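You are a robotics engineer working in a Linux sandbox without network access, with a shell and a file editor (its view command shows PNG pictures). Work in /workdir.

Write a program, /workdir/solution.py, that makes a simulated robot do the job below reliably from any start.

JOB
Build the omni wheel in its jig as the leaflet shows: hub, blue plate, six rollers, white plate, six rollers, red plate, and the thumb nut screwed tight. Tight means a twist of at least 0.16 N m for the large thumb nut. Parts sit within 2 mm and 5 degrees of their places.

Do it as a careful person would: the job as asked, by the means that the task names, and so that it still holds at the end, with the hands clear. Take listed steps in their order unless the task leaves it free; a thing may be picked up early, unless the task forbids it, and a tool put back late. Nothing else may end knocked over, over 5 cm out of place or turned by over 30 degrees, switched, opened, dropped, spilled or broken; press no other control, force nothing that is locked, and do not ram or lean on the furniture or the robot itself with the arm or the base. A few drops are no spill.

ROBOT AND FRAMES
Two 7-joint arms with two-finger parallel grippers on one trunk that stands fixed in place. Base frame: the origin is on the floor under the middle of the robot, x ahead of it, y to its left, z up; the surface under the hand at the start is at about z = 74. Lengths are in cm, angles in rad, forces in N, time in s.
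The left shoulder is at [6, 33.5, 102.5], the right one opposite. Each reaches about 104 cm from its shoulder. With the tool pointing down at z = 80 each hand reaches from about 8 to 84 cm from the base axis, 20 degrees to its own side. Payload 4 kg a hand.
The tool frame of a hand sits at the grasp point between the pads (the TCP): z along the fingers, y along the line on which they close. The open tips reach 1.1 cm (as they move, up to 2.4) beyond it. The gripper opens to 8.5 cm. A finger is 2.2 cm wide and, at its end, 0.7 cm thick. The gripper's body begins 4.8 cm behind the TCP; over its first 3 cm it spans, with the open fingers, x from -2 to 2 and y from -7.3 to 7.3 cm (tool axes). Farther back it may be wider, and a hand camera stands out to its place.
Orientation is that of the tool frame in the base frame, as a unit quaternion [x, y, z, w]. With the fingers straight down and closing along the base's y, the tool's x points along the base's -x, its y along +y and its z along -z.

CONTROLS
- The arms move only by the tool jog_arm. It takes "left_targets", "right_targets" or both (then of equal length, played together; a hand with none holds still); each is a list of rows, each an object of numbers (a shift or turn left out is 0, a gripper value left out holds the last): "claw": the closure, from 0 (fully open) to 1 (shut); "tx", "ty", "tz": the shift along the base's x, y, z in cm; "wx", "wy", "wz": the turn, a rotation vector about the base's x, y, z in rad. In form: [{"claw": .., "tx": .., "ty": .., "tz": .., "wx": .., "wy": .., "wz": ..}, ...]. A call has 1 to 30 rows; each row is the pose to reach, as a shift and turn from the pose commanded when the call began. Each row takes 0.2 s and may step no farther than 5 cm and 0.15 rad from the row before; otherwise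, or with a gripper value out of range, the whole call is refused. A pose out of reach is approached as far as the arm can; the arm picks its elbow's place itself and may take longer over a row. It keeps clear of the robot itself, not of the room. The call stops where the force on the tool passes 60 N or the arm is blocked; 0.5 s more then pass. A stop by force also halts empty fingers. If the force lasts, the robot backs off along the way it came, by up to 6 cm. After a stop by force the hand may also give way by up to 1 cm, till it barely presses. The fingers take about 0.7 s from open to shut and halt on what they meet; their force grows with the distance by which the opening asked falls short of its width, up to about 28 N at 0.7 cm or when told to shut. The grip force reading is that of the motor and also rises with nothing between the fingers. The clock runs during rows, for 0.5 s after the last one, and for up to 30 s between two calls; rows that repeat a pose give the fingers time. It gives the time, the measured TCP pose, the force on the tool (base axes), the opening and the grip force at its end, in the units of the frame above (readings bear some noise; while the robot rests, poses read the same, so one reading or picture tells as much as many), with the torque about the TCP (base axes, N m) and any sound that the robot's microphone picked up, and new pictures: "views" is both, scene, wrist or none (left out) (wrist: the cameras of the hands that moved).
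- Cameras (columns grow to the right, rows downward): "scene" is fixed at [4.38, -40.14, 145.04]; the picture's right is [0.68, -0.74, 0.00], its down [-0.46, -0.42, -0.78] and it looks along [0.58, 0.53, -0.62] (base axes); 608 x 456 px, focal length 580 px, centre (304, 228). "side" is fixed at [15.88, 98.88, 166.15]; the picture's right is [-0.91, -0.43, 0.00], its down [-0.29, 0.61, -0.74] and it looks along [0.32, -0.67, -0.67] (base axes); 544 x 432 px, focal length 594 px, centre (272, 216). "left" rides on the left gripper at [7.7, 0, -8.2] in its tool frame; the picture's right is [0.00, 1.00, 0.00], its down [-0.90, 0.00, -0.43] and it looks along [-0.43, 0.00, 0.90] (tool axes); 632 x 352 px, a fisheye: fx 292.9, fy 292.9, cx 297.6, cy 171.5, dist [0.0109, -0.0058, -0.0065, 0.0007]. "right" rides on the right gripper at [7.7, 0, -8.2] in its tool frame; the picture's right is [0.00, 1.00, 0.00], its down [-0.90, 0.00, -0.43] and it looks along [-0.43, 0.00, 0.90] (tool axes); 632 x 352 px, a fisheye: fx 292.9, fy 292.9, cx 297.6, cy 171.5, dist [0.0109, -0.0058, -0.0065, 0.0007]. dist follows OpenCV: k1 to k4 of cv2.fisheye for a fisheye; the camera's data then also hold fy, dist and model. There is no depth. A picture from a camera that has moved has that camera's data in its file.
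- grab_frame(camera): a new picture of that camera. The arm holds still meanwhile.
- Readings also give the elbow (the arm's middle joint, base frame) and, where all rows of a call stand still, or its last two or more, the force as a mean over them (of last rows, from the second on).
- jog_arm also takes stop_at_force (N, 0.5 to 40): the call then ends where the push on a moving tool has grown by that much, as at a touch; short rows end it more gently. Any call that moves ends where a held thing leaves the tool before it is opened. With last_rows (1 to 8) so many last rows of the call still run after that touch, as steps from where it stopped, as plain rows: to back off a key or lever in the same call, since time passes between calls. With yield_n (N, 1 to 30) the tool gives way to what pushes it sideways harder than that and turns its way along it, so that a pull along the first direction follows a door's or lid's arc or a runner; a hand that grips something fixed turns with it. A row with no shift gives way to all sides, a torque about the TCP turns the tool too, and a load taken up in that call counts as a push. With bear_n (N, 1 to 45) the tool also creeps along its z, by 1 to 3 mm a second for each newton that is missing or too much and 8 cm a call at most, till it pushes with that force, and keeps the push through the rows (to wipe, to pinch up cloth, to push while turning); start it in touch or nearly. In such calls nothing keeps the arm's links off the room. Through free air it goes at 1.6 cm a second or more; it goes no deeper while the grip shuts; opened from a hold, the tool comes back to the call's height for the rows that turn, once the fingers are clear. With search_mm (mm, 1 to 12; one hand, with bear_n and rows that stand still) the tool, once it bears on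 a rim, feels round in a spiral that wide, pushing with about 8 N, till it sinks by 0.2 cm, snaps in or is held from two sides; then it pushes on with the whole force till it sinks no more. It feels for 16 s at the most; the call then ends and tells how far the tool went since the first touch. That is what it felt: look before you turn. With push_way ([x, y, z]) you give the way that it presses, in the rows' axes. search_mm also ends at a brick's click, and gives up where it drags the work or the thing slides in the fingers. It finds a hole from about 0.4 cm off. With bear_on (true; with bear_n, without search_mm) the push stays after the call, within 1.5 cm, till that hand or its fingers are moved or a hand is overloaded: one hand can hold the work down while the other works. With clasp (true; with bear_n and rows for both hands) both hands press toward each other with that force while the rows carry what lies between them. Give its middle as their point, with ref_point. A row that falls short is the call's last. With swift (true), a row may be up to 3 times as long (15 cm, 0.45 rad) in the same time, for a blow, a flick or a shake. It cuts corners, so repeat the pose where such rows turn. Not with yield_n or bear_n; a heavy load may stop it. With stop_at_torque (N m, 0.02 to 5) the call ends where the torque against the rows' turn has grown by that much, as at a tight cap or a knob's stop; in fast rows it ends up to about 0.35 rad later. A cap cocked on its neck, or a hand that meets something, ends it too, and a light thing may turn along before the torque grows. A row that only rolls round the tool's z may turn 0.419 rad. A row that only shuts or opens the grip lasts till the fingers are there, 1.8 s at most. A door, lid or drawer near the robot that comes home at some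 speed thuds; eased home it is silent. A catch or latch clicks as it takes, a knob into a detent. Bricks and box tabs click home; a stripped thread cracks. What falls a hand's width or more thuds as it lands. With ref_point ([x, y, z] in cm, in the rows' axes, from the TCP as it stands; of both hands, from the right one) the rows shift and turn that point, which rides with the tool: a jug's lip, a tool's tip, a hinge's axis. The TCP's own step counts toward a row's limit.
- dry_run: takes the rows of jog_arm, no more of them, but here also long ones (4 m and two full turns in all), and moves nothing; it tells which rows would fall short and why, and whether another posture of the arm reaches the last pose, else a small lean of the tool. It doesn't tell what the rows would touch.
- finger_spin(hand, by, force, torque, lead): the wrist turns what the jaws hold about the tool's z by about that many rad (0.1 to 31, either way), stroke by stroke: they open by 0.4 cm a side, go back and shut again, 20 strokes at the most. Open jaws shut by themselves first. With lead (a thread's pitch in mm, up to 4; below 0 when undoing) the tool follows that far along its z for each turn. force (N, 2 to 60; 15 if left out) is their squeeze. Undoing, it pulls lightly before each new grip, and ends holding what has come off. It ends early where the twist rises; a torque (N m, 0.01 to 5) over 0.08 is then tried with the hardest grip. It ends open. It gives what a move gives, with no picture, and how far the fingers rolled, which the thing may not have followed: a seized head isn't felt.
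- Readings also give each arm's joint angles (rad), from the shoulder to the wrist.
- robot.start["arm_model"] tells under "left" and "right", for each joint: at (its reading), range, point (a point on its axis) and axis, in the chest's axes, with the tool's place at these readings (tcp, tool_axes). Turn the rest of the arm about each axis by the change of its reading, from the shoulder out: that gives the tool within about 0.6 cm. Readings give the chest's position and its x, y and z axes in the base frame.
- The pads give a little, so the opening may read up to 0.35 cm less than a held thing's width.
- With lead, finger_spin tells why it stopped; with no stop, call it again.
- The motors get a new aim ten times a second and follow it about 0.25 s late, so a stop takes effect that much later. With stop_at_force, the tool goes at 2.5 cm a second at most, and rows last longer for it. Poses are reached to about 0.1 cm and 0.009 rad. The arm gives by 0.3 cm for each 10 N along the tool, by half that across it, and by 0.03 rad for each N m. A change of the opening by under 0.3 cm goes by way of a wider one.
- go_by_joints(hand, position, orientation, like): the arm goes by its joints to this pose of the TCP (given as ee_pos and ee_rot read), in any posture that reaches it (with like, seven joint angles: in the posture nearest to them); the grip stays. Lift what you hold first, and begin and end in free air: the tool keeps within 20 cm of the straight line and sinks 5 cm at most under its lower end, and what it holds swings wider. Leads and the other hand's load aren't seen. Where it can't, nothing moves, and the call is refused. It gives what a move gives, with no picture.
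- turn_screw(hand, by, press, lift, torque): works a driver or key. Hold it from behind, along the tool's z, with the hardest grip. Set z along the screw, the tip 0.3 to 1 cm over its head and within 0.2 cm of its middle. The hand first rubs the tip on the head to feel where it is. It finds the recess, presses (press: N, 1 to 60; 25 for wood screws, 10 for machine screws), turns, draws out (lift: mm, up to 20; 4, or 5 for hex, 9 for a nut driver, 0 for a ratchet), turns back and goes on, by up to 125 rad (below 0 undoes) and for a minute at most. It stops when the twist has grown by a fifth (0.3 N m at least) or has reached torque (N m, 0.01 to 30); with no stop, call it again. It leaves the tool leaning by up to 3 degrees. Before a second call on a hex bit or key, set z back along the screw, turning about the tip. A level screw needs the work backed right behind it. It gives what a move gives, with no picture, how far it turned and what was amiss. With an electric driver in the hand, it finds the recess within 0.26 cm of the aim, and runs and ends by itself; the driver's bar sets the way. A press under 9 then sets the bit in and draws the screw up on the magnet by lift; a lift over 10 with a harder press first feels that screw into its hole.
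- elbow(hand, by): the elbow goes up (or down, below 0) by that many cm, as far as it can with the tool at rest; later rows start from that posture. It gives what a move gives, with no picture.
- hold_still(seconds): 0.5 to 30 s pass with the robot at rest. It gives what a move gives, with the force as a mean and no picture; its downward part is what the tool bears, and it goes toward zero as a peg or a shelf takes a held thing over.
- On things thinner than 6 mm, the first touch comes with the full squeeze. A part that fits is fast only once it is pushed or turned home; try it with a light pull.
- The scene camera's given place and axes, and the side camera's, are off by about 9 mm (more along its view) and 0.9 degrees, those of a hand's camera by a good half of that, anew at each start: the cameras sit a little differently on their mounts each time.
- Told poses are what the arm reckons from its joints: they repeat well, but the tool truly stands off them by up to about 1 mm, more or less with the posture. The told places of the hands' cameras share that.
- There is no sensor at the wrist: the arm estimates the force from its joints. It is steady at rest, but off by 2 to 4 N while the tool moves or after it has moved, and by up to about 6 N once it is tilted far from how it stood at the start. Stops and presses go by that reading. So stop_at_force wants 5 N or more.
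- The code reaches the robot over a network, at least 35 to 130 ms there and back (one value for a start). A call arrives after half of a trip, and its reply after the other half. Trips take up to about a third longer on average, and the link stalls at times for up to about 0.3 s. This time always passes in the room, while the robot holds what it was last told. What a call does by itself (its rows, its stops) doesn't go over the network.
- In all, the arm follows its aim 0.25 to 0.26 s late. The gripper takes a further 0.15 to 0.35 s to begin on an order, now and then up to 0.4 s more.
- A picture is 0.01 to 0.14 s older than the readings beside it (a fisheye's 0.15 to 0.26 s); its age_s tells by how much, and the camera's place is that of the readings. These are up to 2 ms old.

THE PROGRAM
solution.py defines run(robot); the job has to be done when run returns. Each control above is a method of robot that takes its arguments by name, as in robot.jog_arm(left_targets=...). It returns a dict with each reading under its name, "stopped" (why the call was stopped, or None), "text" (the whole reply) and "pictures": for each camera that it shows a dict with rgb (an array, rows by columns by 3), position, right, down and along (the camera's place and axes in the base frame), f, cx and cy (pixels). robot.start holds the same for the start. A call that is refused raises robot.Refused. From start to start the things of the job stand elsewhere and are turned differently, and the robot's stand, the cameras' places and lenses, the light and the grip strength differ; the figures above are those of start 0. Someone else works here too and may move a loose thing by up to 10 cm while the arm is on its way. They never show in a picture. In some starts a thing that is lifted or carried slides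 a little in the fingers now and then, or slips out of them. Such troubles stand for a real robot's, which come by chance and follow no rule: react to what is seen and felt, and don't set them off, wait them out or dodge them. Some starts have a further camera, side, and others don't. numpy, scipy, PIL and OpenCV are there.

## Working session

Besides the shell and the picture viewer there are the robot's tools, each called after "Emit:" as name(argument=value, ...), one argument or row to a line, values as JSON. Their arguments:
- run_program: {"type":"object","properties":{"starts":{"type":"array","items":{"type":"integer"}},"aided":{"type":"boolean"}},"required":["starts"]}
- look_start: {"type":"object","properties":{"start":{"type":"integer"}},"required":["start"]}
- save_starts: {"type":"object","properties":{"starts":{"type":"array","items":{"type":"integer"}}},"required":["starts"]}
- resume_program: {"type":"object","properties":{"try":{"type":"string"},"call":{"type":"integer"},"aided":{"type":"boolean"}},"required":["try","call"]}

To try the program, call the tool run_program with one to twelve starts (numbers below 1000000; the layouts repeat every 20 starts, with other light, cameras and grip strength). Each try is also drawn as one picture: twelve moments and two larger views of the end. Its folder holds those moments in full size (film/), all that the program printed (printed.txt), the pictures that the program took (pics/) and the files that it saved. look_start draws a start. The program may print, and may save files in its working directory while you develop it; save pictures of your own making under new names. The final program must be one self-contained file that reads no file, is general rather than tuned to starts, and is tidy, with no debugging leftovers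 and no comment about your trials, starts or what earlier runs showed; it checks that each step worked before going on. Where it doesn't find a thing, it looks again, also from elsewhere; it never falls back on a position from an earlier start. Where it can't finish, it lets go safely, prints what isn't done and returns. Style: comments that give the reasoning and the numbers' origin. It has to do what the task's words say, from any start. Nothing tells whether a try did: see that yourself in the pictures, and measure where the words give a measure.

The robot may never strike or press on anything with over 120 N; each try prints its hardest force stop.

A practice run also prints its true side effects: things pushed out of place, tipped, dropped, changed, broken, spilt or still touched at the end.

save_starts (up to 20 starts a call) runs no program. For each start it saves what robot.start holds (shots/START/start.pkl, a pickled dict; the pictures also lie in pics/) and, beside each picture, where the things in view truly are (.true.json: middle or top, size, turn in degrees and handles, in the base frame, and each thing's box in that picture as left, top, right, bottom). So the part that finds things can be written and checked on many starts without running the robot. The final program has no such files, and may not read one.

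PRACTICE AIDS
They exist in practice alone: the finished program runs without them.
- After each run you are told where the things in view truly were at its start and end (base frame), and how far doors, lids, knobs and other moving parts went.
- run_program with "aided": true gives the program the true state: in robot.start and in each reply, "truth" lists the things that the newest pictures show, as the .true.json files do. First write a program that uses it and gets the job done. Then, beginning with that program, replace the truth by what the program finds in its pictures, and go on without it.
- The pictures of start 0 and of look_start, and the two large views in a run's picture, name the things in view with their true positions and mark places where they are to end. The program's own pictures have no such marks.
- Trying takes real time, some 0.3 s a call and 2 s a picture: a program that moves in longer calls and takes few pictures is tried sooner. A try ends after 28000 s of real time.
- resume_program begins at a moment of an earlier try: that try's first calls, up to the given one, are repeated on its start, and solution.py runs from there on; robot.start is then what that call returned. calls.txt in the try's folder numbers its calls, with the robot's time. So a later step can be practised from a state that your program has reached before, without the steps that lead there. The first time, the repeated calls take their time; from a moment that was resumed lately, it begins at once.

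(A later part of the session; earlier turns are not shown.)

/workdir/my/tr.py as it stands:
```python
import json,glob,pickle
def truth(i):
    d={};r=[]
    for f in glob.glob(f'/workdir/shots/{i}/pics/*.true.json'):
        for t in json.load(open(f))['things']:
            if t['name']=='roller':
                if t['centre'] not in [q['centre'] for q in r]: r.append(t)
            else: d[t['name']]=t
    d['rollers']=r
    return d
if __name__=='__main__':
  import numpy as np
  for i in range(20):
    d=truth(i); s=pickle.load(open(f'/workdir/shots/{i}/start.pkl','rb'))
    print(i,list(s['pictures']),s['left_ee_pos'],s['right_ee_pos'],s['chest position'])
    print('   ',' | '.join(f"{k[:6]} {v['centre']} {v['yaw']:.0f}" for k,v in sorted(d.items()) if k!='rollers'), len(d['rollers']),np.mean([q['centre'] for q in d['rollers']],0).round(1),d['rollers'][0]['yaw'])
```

View /workdir/my/scenes1.png

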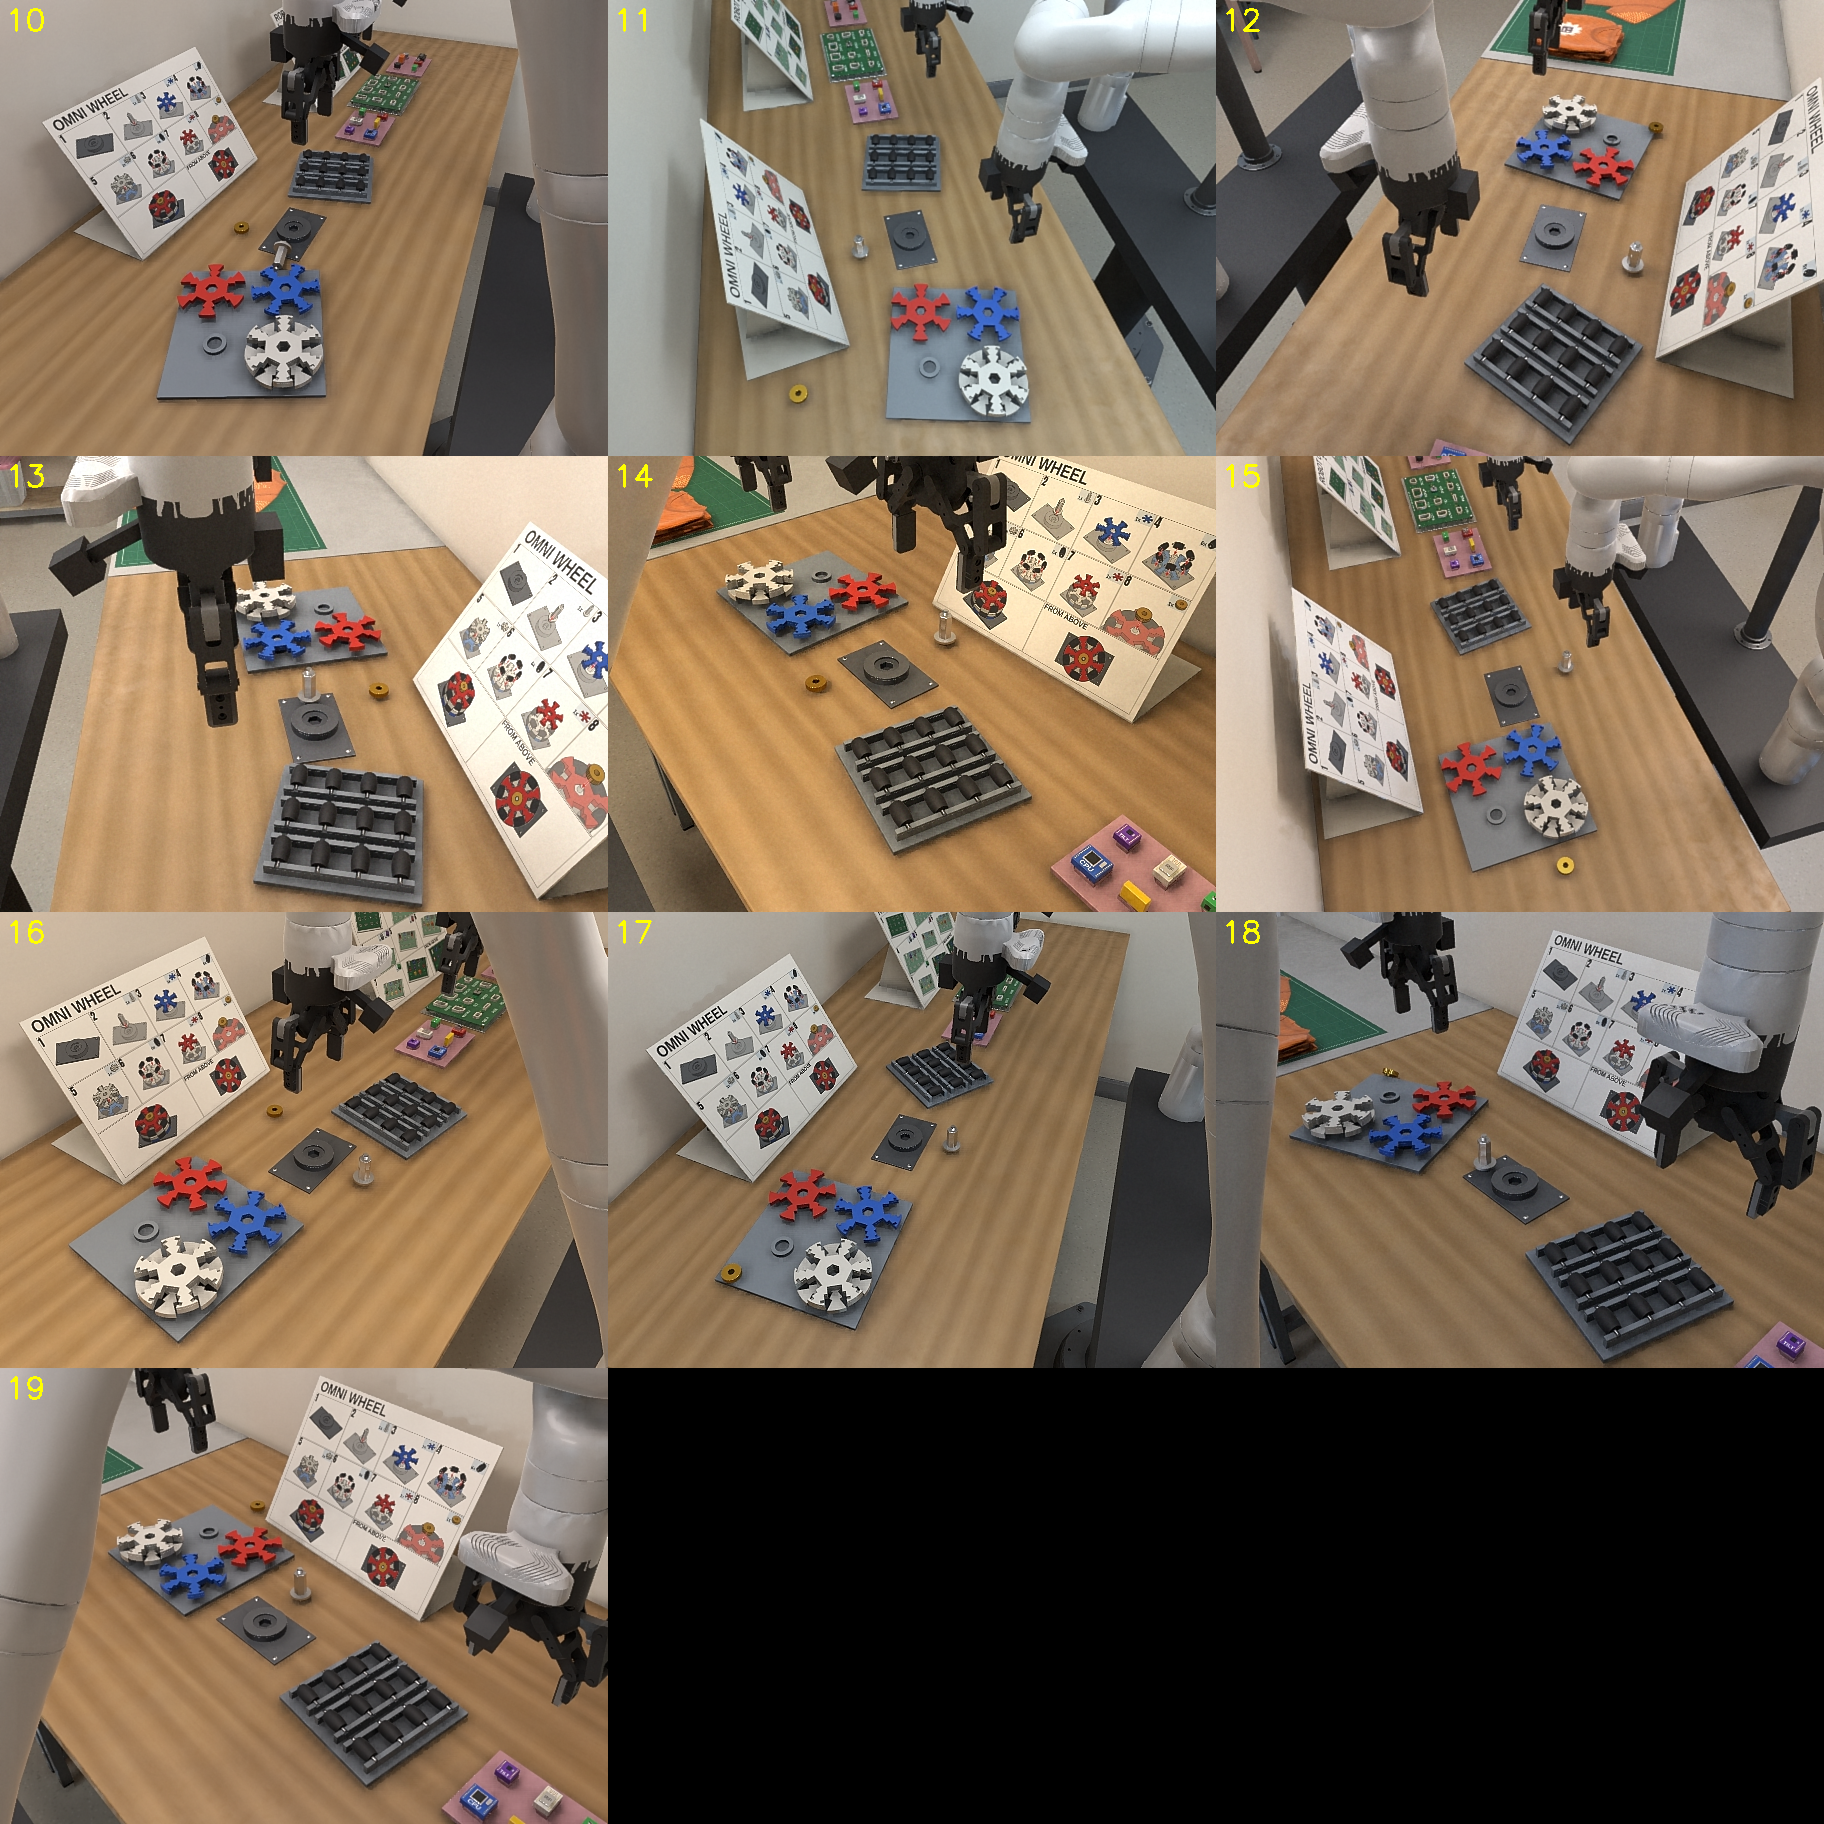

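```bash
cd /workdir; python3 -c "
import sys; sys.path.insert(0,'my')
from tr import truth
print(truth(10)['hex hub'],truth(10)['lower plate'])"
cat > my/base_x.py <<'E'
import numpy as np, pickle, time
from scipy.spatial.transform import Rotation as Rot
DOWN=np.diag([-1.,1,-1])
def Rz(a): return Rot.from_rotvec([0,0,a]).as_matrix()
def Ry(a): return Rot.from_rotvec([0,a,0]).as_matrix()
def Rx(a): return Rot.from_rotvec([a,0,0]).as_matrix()
class X:
    def __init__(s,robot):
        s.r=robot; s.last=robot.start; s.shots=[]
    def pose(s,h):
        return np.array(s.last[h+'_ee_pos']),Rot.from_quat(s.last[h+'_ee_rot']).as_matrix()
    def jog(s,h,rows,**k):
        s.last=s.r.jog_arm(**{h+'_targets':rows},**k)
        if s.last['stopped']: print('STOP',s.last['stopped'])
        return s.last
    def move(s,h,p,R=None,claw=None,step=4,**k):
        p0,R0=s.pose(h)
        if R is None: R=R0
        d=np.array(p)-p0; w=Rot.from_matrix(R@R0.T).as_rotvec()
        n=int(max(1,np.ceil(np.linalg.norm(d)/step),np.ceil(np.linalg.norm(w)/.14)))
        rows=[]
        for i in range(1,min(n,30)+1):
            r=dict(zip(('tx','ty','tz','wx','wy','wz'),map(float,np.r_[d,w]*i/n)))
            if claw is not None: r['claw']=claw
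            rows.append(r)
        s.jog(h,rows,**k)
        if n>30 and not s.last['stopped']: return s.move(h,p,R,claw,step,**k)
        p1,R1=s.pose(h)
        print('move',h,np.round(p,2),'err',(p1-p).round(2),Rot.from_matrix(R1@R.T).as_rotvec().round(4),'F',s.last[h+'_ft_force'],'w',s.last[h+'_grip_width'],'t',s.last['time_s'],s.last[h+'_joint angles'])
        return s.last
    def shot(s,h,tag=''):
        r=s.r.grab_frame(camera=h)
        s.shots.append(dict(tag=tag,cam=h,pic=r['pictures'][h],read={k:v for k,v in s.last.items() if k!='pictures'},rep={k:v for k,v in r.items() if k!='pictures'}))
        pickle.dump(s.shots,open('shots.pkl','wb'))
        return r
    def look(s,h,target,dist,yaw=0,pitch=0,tag=''):
        # camera axis through target; pitch 0.445 makes the camera look straight down
        R=Rz(yaw)@Ry(pitch)@DOWN
        al=R@np.array([-.43,0,.903])
        p=np.array(target)-al*dist-R@np.array([7.7,0,-8.2])
        s.move(h,p,R)
        return s.shot(h,tag)
E
cat my/base_x.py > solution.py; cat >> solution.py <<'E'
def run(robot):
    x=X(robot)
    print(robot.start.get('truth'))
    r=x.look('right',[60.3,-17.6,76],28,0,0.445,'rack')
    print(r['text']); print(r.keys()); print(r.get('truth'))
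    print(x.last['text'])
    x.look('right',[56,-16,76],15,-0.4,0.445,'rack')
    x.look('right',[56,-16,76],16,-0.4,0,'rack')
    x.look('right',[56,-16,76],16,1.17,0,'rack')
    x.move('right',[50,-30,100],DOWN)
    for nm,t in (('jig',[53,5,75]),('blue',[44.9,26.3,77]),('white',[43.2,39.8,78.4]),('red',[57.8,27.8,77])):
        x.look('left',t,22,0,0.445,nm)
        r=x.look('left',t,14.5,0,0.445,nm)
        print(r.get('truth'))
        x.look('left',t,15,0,0,nm)
        x.look('left',t,14,0,-0.45,nm)
        x.look('left',t,20,-0.8,0,nm)
    x.look('left',[74.9,35.9,77.2],20,0,0,'hub')
    x.look('left',[74.9,35.9,77.2],16,0,-0.6,'hub')
    x.move('left',[55,20,100],DOWN)
    x.look('left',[80,3,84],32,0,-0.5,'leaf')
    x.look('left',[80,10,84],22,0,-0.5,'leaf')
    x.look('left',[80,-5,84],22,0,-0.5,'leaf')
E
```

```text
{'name': 'hex hub', 'centre': [53.2, 4.3, 75.9], 'size': [3.6, 3.6, 6.4], 'yaw': 15.0, 'tilt': 98, 'foot_top_z': [73.1, 78.7], 'box': [257, 144, 303, 169]} {'name': 'lower plate', 'centre': [48.3, 12.0, 76.5], 'size': [11.6, 12.1, 1.0], 'yaw': -58.0, 'tilt': 0, 'foot_top_z': [76.0, 77.0], 'box': [291, 81, 378, 163]}
```

Emit:
run_program(
  starts=[0],
  aided=true,
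)

```text
start 0: the program ran to its end; ended at 61 s after 60 calls; force stops 0; side effects: none; picture: runs/002_start0/film.png
truly, at the start (base frame, cm): hex hub middle [74.9, 35.9, 77.2], turned -11.0 degrees; lower plate middle [44.9, 26.3, 76.5], turned -83.0 degrees; roller middle [64.3, -25.9, 76.2], turned 157.0 degrees; roller middle [60.0, -24.0, 76.2], turned 157.0 degrees; roller middle [55.8, -22.2, 76.2], turned 157.0 degrees; roller middle [51.6, -20.4, 76.2], turned 157.0 degrees; roller middle [66.6, -20.3, 76.2], turned 157.0 degrees; roller middle [62.4, -18.5, 76.2], turned 157.0 degrees; middle plate middle [43.2, 39.8, 77.2], turned -83.0 degrees; roller middle [58.2, -16.7, 76.2], turned 157.0 degrees; roller middle [54.0, -14.9, 76.2], turned 157.0 degrees; roller middle [69.0, -14.8, 76.2], turned 157.0 degrees; roller middle [64.8, -13.0, 76.2], turned 157.0 degrees; roller middle [60.6, -11.2, 76.2], turned 157.0 degrees; roller middle [56.4, -9.4, 76.2], turned 157.0 degrees; upper plate middle [57.8, 27.8, 76.4], turned -83.0 degrees
truly, at the end (base frame, cm): hex hub middle [74.9, 35.9, 77.2], turned -11.0 degrees; lower plate middle [44.9, 26.3, 76.5], turned -83.0 degrees; roller middle [64.3, -25.9, 76.2], turned 157.0 degrees; roller middle [60.0, -24.0, 76.2], turned 157.0 degrees; roller middle [55.8, -22.2, 76.2], turned 157.0 degrees; roller middle [51.6, -20.4, 76.2], turned 157.0 degrees; roller middle [66.6, -20.3, 76.2], turned 157.0 degrees; roller middle [62.4, -18.5, 76.2], turned 157.0 degrees; middle plate middle [43.2, 39.8, 77.2], turned -83.0 degrees; roller middle [58.2, -16.7, 76.2], turned 157.0 degrees; roller middle [54.0, -14.9, 76.2], turned 157.0 degrees; roller middle [69.0,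 -14.8, 76.2], turned 157.0 degrees; roller middle [64.8, -13.0, 76.2], turned 157.0 degrees; roller middle [60.6, -11.2, 76.2], turned 157.0 degrees; roller middle [56.4, -9.4, 76.2], turned 157.0 degrees; upper plate middle [57.8, 27.8, 76.4], turned -83.0 degrees
 'middle plate', 'centre': [43.2, 39.8, 77.2], 'size': [12.1, 12.1, 2.4], 'yaw': -83.0, 'tilt': 0, 'foot_top_z': [76.0, 78.4]}, {'name': 'roller', 'centre': [58.2, -16.7, 76.2], 'size': [2.2, 2.2, 4.4], 'yaw': 157.0, 'tilt': 90, 'foot_top_z': [74.9, 77.6]}, {'name': 'roller', 'centre': [54.0, -14.9, 76.2], 'size': [2.2, 2.2, 4.4], 'yaw': 157.0, 'tilt': 90, 'foot_top_z': [74.9, 77.6]}, {'name': 'roller', 'centre': [69.0, -14.8, 76.2], 'size': [2.2, 2.2, 4.4], 'yaw': 157.0, 'tilt': 90, 'foot_top_z': [74.9, 77.6]}, {'name': 'roller', 'centre': [64.8, -13.0, 76.2], 'size': [2.2, 2.2, 4.4], 'yaw': 157.0, 'tilt': 90, 'foot_top_z': [74.9, 77.6]}, {'name': 'roller', 'centre': [60.6, -11.2, 76.2], 'size': [2.2, 2.2, 4.4], 'yaw': 157.0, 'tilt': 90, 'foot_top_z': [74.9, 77.6]}, {'name': 'roller', 'centre': [56.4, -9.4, 76.2], 'size': [2.2, 2.2, 4.4], 'yaw': 157.0, 'tilt': 90, 'foot_top_z': [74.9, 77.6]}, {'name': 'upper plate', 'centre': [57.8, 27.8, 76.4], 'size': [12.1, 11.6, 0.9], 'yaw': -83.0, 'tilt': 0, 'foot_top_z': [76.0, 76.9]}]
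move left [59.05 27.8  82.34] err [-0.04 -0.04 -0.05] [ 0.     0.006 -0.002] F [0.8, -2.4, 0.0] w 8.53 t 44.3 [0.517, 0.859, 0.756, 1.51, 2.496, -1.038, 0.403]
move left [57.38 27.8  81.73] err [0.02 0.03 0.08] [ 0.0054 -0.004   0.0033] F [-0.6, -1.1, 0.1] w 8.53 t 46.1 [0.354, 0.602, 0.298, 2.068, 1.976, -0.105, 0.995]
move left [57.17 28.45 86.86] err [ 0.01 -0.01 -0.05] [-0.0047  0.0042 -0.0011] F [0.1, -1.6, 0.5] w 8.53 t 48.4 [0.445, 0.714, 0.609, 1.536, 2.688, -1.04, 1.084]
move left [74.   35.9  87.06] err [-0.04  0.06  0.  ] [0.006 0.008 0.002] F [-1.8, -1.8, 1.5] w 8.53 t 50.2 [0.152, 1.129, 0.749, 0.642, 2.485, -1.525, 0.267]
move left [72.05 35.9  82.82] err [-0.01  0.01  0.02] [-0.0026 -0.003  -0.005 ] F [0.8, -1.9, 0.5] w 8.53 t 52.4 [0.279, 0.815, 0.55, 1.721, 1.651, -0.393, 1.351]
move left [ 55  20 100] err [ 0.06 -0.1   0.05] [ 0.    -0.008  0.002] F [0.5, -0.5, -0.5] w 8.53 t 54.9 [0.883, 0.714, 1.197, 1.367, 2.482, -1.482, 0.271]
move left [64.76  3.   99.26] err [-0.02  0.17  0.04] [-0.001   0.0028  0.0039] F [-0.2, -2.1, -0.6] w 8.53 t 57.2 [1.201, 0.864, 1.274, 1.351, 2.318, -0.998, 0.01]
move left [72.86 10.   93.39] err [-0.05 -0.18 -0.04] [ 0.0024  0.0047 -0.0014] F [-0.6, -1.3, 0.3] w 8.53 t 59.5 [0.932, 0.955, 1.133, 1.281, 2.21, -0.913, 0.183]
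move left [72.86 -5.   93.39] err [-0.    0.09 -0.06] [ 0.0014 -0.0011  0.0024] F [-0.3, -1.0, 0.3] w 8.53 t 61.0 [1.004, 1.115, 1.189, 0.892, 2.265, -1.098, -0.225]
```

```bash
cd /workdir; ls runs/002_start0 runs/002_start0/pics | head -30; grep -v "^\[{" runs/002_start0/printed.txt | cut -c1-200 | head -70; cat > my/mont.py <<'E'
import pickle,sys,cv2,numpy as np
def mont(ims,out,cols=2,sc=1.5):
    ims=[cv2.resize(m,None,fx=sc,fy=sc,interpolation=cv2.INTER_CUBIC) for m in ims]
    while len(ims)%cols: ims.append(ims[0]*0)
    cv2.imwrite(out,np.vstack([np.hstack(ims[r*cols:r*cols+cols]) for r in range(len(ims)//cols)])[...,::-1])
E
python3 -c "
import sys; sys.path.insert(0,'my')
from mont import *
S=pickle.load(open('runs/002_start0/shots.pkl','rb'))
print([(i,s['tag']) for i,s in enumerate(S)])
mont([S[i]['pic']['rgb'] for i in (0,1,2,3,5,6,7,25)],'my/a.png')
mont([S[i]['pic']['rgb'] for i in (10,12,15,17,20,22,27,28)],'my/b.png')
"
```

```text
runs/002_start0:
calls.txt
film
film.png
pics
printed.txt
shots.pkl
solution.py

runs/002_start0/pics:
000_left.json
000_left.png
000_right.json
000_right.png
000_scene.json
000_scene.png
000_side.json
000_side.png
002_right.json
002_right.png
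004_right.json
004_right.png
006_right.json
006_right.png
009_right.json
009_right.png
013_left.json
013_left.png
015_left.json
015_left.png
move right [ 63.74 -17.6   93.29] err [-1.76 -0.61  1.34] [ 0.0004 -0.0565  0.002 ] F [-1.4, 1.3, -0.7] w 8.53 t 2.0 [0.133, 1.166, -0.579, 0.344, 0.398, 2.051, 2.784]
taken
dict_keys(['stopped', 'text', 'taken', 'truth', 'pictures'])
time_s: 2.0
left_ee_pos: [43.4, 15.25, 106.66]
left_ee_rot: [0.0, 1.0, 0.0, 0.0]
left_ft_force: [0.0, 0.0, 0.3]
left_moment: [0.0, 0.02, -0.03]
left_grip_width: 8.53
left_grip_force: 0.1
left_joint angles: [-0.07, 0.328, -0.714, 1.482, 0.215, 1.412, 2.491]
left_elbow: [19.11, 34.59, 142.49]
right_ee_pos: [61.98, -18.21, 94.63]
right_ee_rot: [-0.001, 0.981, 0.0, -0.193]
right_ft_force: [-1.4, 1.3, -0.7]
right_moment: [-0.06, -0.21, 0.04]
right_grip_width: 8.53
right_grip_force: 0.1
right_joint angles: [0.133, 1.166, -0.579, 0.344, 0.398, 2.051, 2.784]
right_elbow: [44.31, -28.5, 119.4]
right hand out of reach, approached as far as the arm can: row 5 (row 5: joint 6 at its end (1 is at the shoulder); short by 2.3 cm and 0.052 rad)
right joints allow a turn about the tool's z of: [5.934, -0.175]
chest position: [-0.01, 0.01, 102.49]
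chest axes: [[1.0, 0.0001, 0.0], [-0.0001, 1.0, 0.0], [0.0, 0.0, 1.0]]
move right [ 59.16 -17.34  80.29] err [0.02 0.01 0.04] [ 0.002   0.001  -0.0027] F [-2.0, 0.9, -0.4] w 8.53 t 3.5 [-0.044, 1.182, -0.586, 0.871, 0.253, 1.532, 2.379]
move right [ 56.76 -16.32  82.25] err [-0.01 -0.04 -0.07] [ 0.0016 -0.0024 -0.0026] F [-1.9, -0.6, 0.7] w 8.53 t 5.0 [0.037, 0.824, -0.492, 1.482, 0.443, 0.944, 2.082]
move right [ 56.32 -15.24  82.25] err [0.01 0.04 0.03] [ 0.0039 -0.0022 -0.0167] F [-2.2, 1.8, 0.6] w 8.53 t 8.4 [-0.25, 1.47, -1.73, 1.47, 1.485, 1.733, 3.06]
move right [ 50 -30 100] err [-0.03 -0.08  0.05] [-0.004  0.004 -0.002] F [-0.4, 0.3, 1.8] w 8.53 t 10.9 [-0.663, 1.014, -1.747, 1.541, 1.009, 1.742, 2.164]
move left [56.43  5.   86.29] err [-0.02 -0.03  0.  ] [0.     0.0008 0.    ] F [0.5, -0.3, 0.8] w 8.53 t 12.9 [0.284, 1.215, -0.583, 0.552, 0.298, 1.829, 2.543]
move left [56.43  5.   78.79] err [-0.02  0.04  0.07] [0.     0.0008 0.    ] F [0.6, 0.0, 2.9] w 8.53 t 14.0 [0.269, 1.288, -0.569, 0.639, 0.316, 1.679, 2.553]
move left [54.25  5.   80.34] err [ 0.05  0.04 -0.03] [ 0.    -0.006  0.002] F [0.3, -1.0, 1.3] w 8.53 t 15.6 [0.253, 0.901, -0.506, 1.398, 0.483, 0.963, 2.264]
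move left [52.58  5.   79.73] err [-0.06 -0.01  0.04] [-0.0019  0.0066 -0.0004] F [0.1, -1.8, -0.4] w 8.53 t 17.2 [0.747, 0.702, 0.073, 1.895, 0.869, 0.305, 1.637]
move left [52.37  5.65 84.86] err [-0.05  0.   -0.06] [-0.006  -0.004  -0.0037] F [0.2, -0.6, 0.5] w 8.53 t 19.3 [0.082, 0.906, -0.86, 1.438, 0.721, 1.121, 2.882]
move left [48.33 26.3  88.29] err [ 0.06 -0.04  0.05] [ 0.0039  0.0028 -0.0009] F [1.0, -1.9, 1.8] w 8.53 t 21.4 [-0.243, 0.897, -0.723, 1.326, 0.38, 1.531, 2.651]
move left [48.33 26.3  80.79] err [-0.03 -0.02 -0.08] [0.     0.0047 0.    ] F [1.1, -0.2, 2.3] w 8.53 t 22.5 [-0.232, 1.005, -0.686, 1.388, 0.436, 1.381, 2.635]
move left [46.15 26.3  82.34] err [0.   0.11 0.  ] [ 0.    -0.002 -0.002] F [1.0, -1.0, 0.7] w 8.53 t 23.9 [-0.311, 0.665, -0.691, 1.936, 0.609, 0.759, 2.409]
move left [44.48 26.3  81.73] err [-0.02 -0.1   0.04] [-0.0009  0.0022  0.0039] F [0.0, -1.7, -1.0] w 8.53 t 26.4 [0.761, 0.52, 0.668, 2.464, 0.84, -0.291, 2.042]
move left [44.27 26.95 86.86] err [-0.01  0.06  0.04] [-0.0071 -0.0013 -0.0011] F [0.7, -0.9, 0.1] w 8.53 t 29.4 [-0.586, 0.737, -1.147, 1.943, 0.801, 1.011, 3.007]
move left [46.63 39.8  89.69] err [ 0.04 -0.03 -0.06] [0.0048 0.0008 0.003 ] F [-0.5, -0.1, 0.3] w 8.53 t 31.5 [-0.578, 0.909, -0.902, 1.386, 0.562, 1.609, 2.766]
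move left [46.63 39.8  82.19] err [ 0.04 -0.08 -0.01] [ 0.0002  0.0047 -0.0082] F [-0.2, -0.7, 2.1] w 8.53 t 32.6 [-0.56, 1.016, -0.852, 1.447, 0.628, 1.47, 2.74]
move left [44.45 39.8  83.74] err [0.03 0.04 0.  ] [ 0.    -0.004  0.006] F [-0.2, -1.0, 0.8] w 8.53 t 34.1 [-0.813, 0.714, -0.955, 1.972, 0.775, 0.869, 2.569]
move left [42.78 39.8  83.13] err [-0.07  0.03 -0.03] [-0.0006  0.0022 -0.0063] F [0.9, -1.9, 0.8] w 8.53 t 36.5 [-0.899, 0.541, -0.812, 2.463, 2.121, 0.321, 1.318]
move left [42.57 40.45 88.26] err [-0.01  0.04  0.01] [-0.0008 -0.0018 -0.003 ] F [-0.6, -0.3, 0.0] w 8.53 t 39.5 [0.216, 0.401, 0.557, 2.009, 2.85, -0.806, 1.312]
move left [61.23 27.8  88.29] err [-0.01 -0.05  0.03] [0.0087 0.0028 0.0021] F [-0.5, -0.8, 1.6] w 8.53 t 41.7 [0.257, 1.154, 0.698, 0.627, 2.58, -1.93, 0.138]
move left [61.23 27.8  80.79] err [0.07 0.04 0.  ] [-0.0074 -0.0055  0.0037] F [0.0, -0.9, 2.2] w 8.53 t 42.8 [0.271, 1.223, 0.689, 0.733, 2.55, -1.772, 0.178]
move left [59.05 27.8  82.34] err [-0.04 -0.04 -0.05] [ 0.     0.006 -0.002] F [0.8, -2.4, 0.0] w 8.53 t 44.3 [0.517, 0.859, 0.756, 1.51, 2.496, -1.038, 0.403]
move left [57.38 27.8  81.73] err [0.02 0.03 0.08] [ 0.0054 -0.004   0.0033] F [-0.6, -1.1, 0.1] w 8.53 t 46.1 [0.354, 0.602, 0.298, 2.068, 1.976, -0.105, 0.995]
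move left [57.17 28.45 86.86] err [ 0.01 -0.01 -0.05] [-0.0047  0.0042 -0.0011] F [0.1, -1.6, 0.5] w 8.53 t 48.4 [0.445, 0.714, 0.609, 1.536, 2.688, -1.04, 1.084]
move left [74.   35.9  87.06] err [-0.04  0.06  0.  ] [0.006 0.008 0.002] F [-1.8, -1.8, 1.5] w 8.53 t 50.2 [0.152, 1.129, 0.749, 0.642, 2.485, -1.525, 0.267]
move left [72.05 35.9  82.82] err [-0.01  0.01  0.02] [-0.0026 -0.003  -0.005 ] F [0.8, -1.9, 0.5] w 8.53 t 52.4 [0.279, 0.815, 0.55, 1.721, 1.651, -0.393, 1.351]
move left [ 55  20 100] err [ 0.06 -0.1   0.05] [ 0.    -0.008  0.002] F [0.5, -0.5, -0.5] w 8.53 t 54.9 [0.883, 0.714, 1.197, 1.367, 2.482, -1.482, 0.271]
move left [64.76  3.   99.26] err [-0.02  0.17  0.04] [-0.001   0.0028  0.0039] F [-0.2, -2.1, -0.6] w 8.53 t 57.2 [1.201, 0.864, 1.274, 1.351, 2.318, -0.998, 0.01]
move left [72.86 10.   93.39] err [-0.05 -0.18 -0.04] [ 0.0024  0.0047 -0.0014] F [-0.6, -1.3, 0.3] w 8.53 t 59.5 [0.932, 0.955, 1.133, 1.281, 2.21, -0.913, 0.183]
move left [72.86 -5.   93.39] err [-0.    0.09 -0.06] [ 0.0014 -0.0011  0.0024] F [-0.3, -1.0, 0.3] w 8.53 t 61.0 [1.004, 1.115, 1.189, 0.892, 2.265, -1.098, -0.225]
[(0, 'rack'), (1, 'rack'), (2, 'rack'), (3, 'rack'), (4, 'jig'), (5, 'jig'), (6, 'jig'), (7, 'jig'), (8, 'jig'), (9, 'blue'), (10, 'blue'), (11, 'blue'), (12, 'blue'), (13, 'blue'), (14, 'white'), (15, 'white'), (16, 'white'), (17, 'white'), (18, 'white'), (19, 'red'), (20, 'red'), (21, 'red'), (22, 'red'), (23, 'red'), (24, 'hub'), (25, 'hub'), (26, 'leaf'), (27, 'leaf'), (28, 'leaf')]
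```

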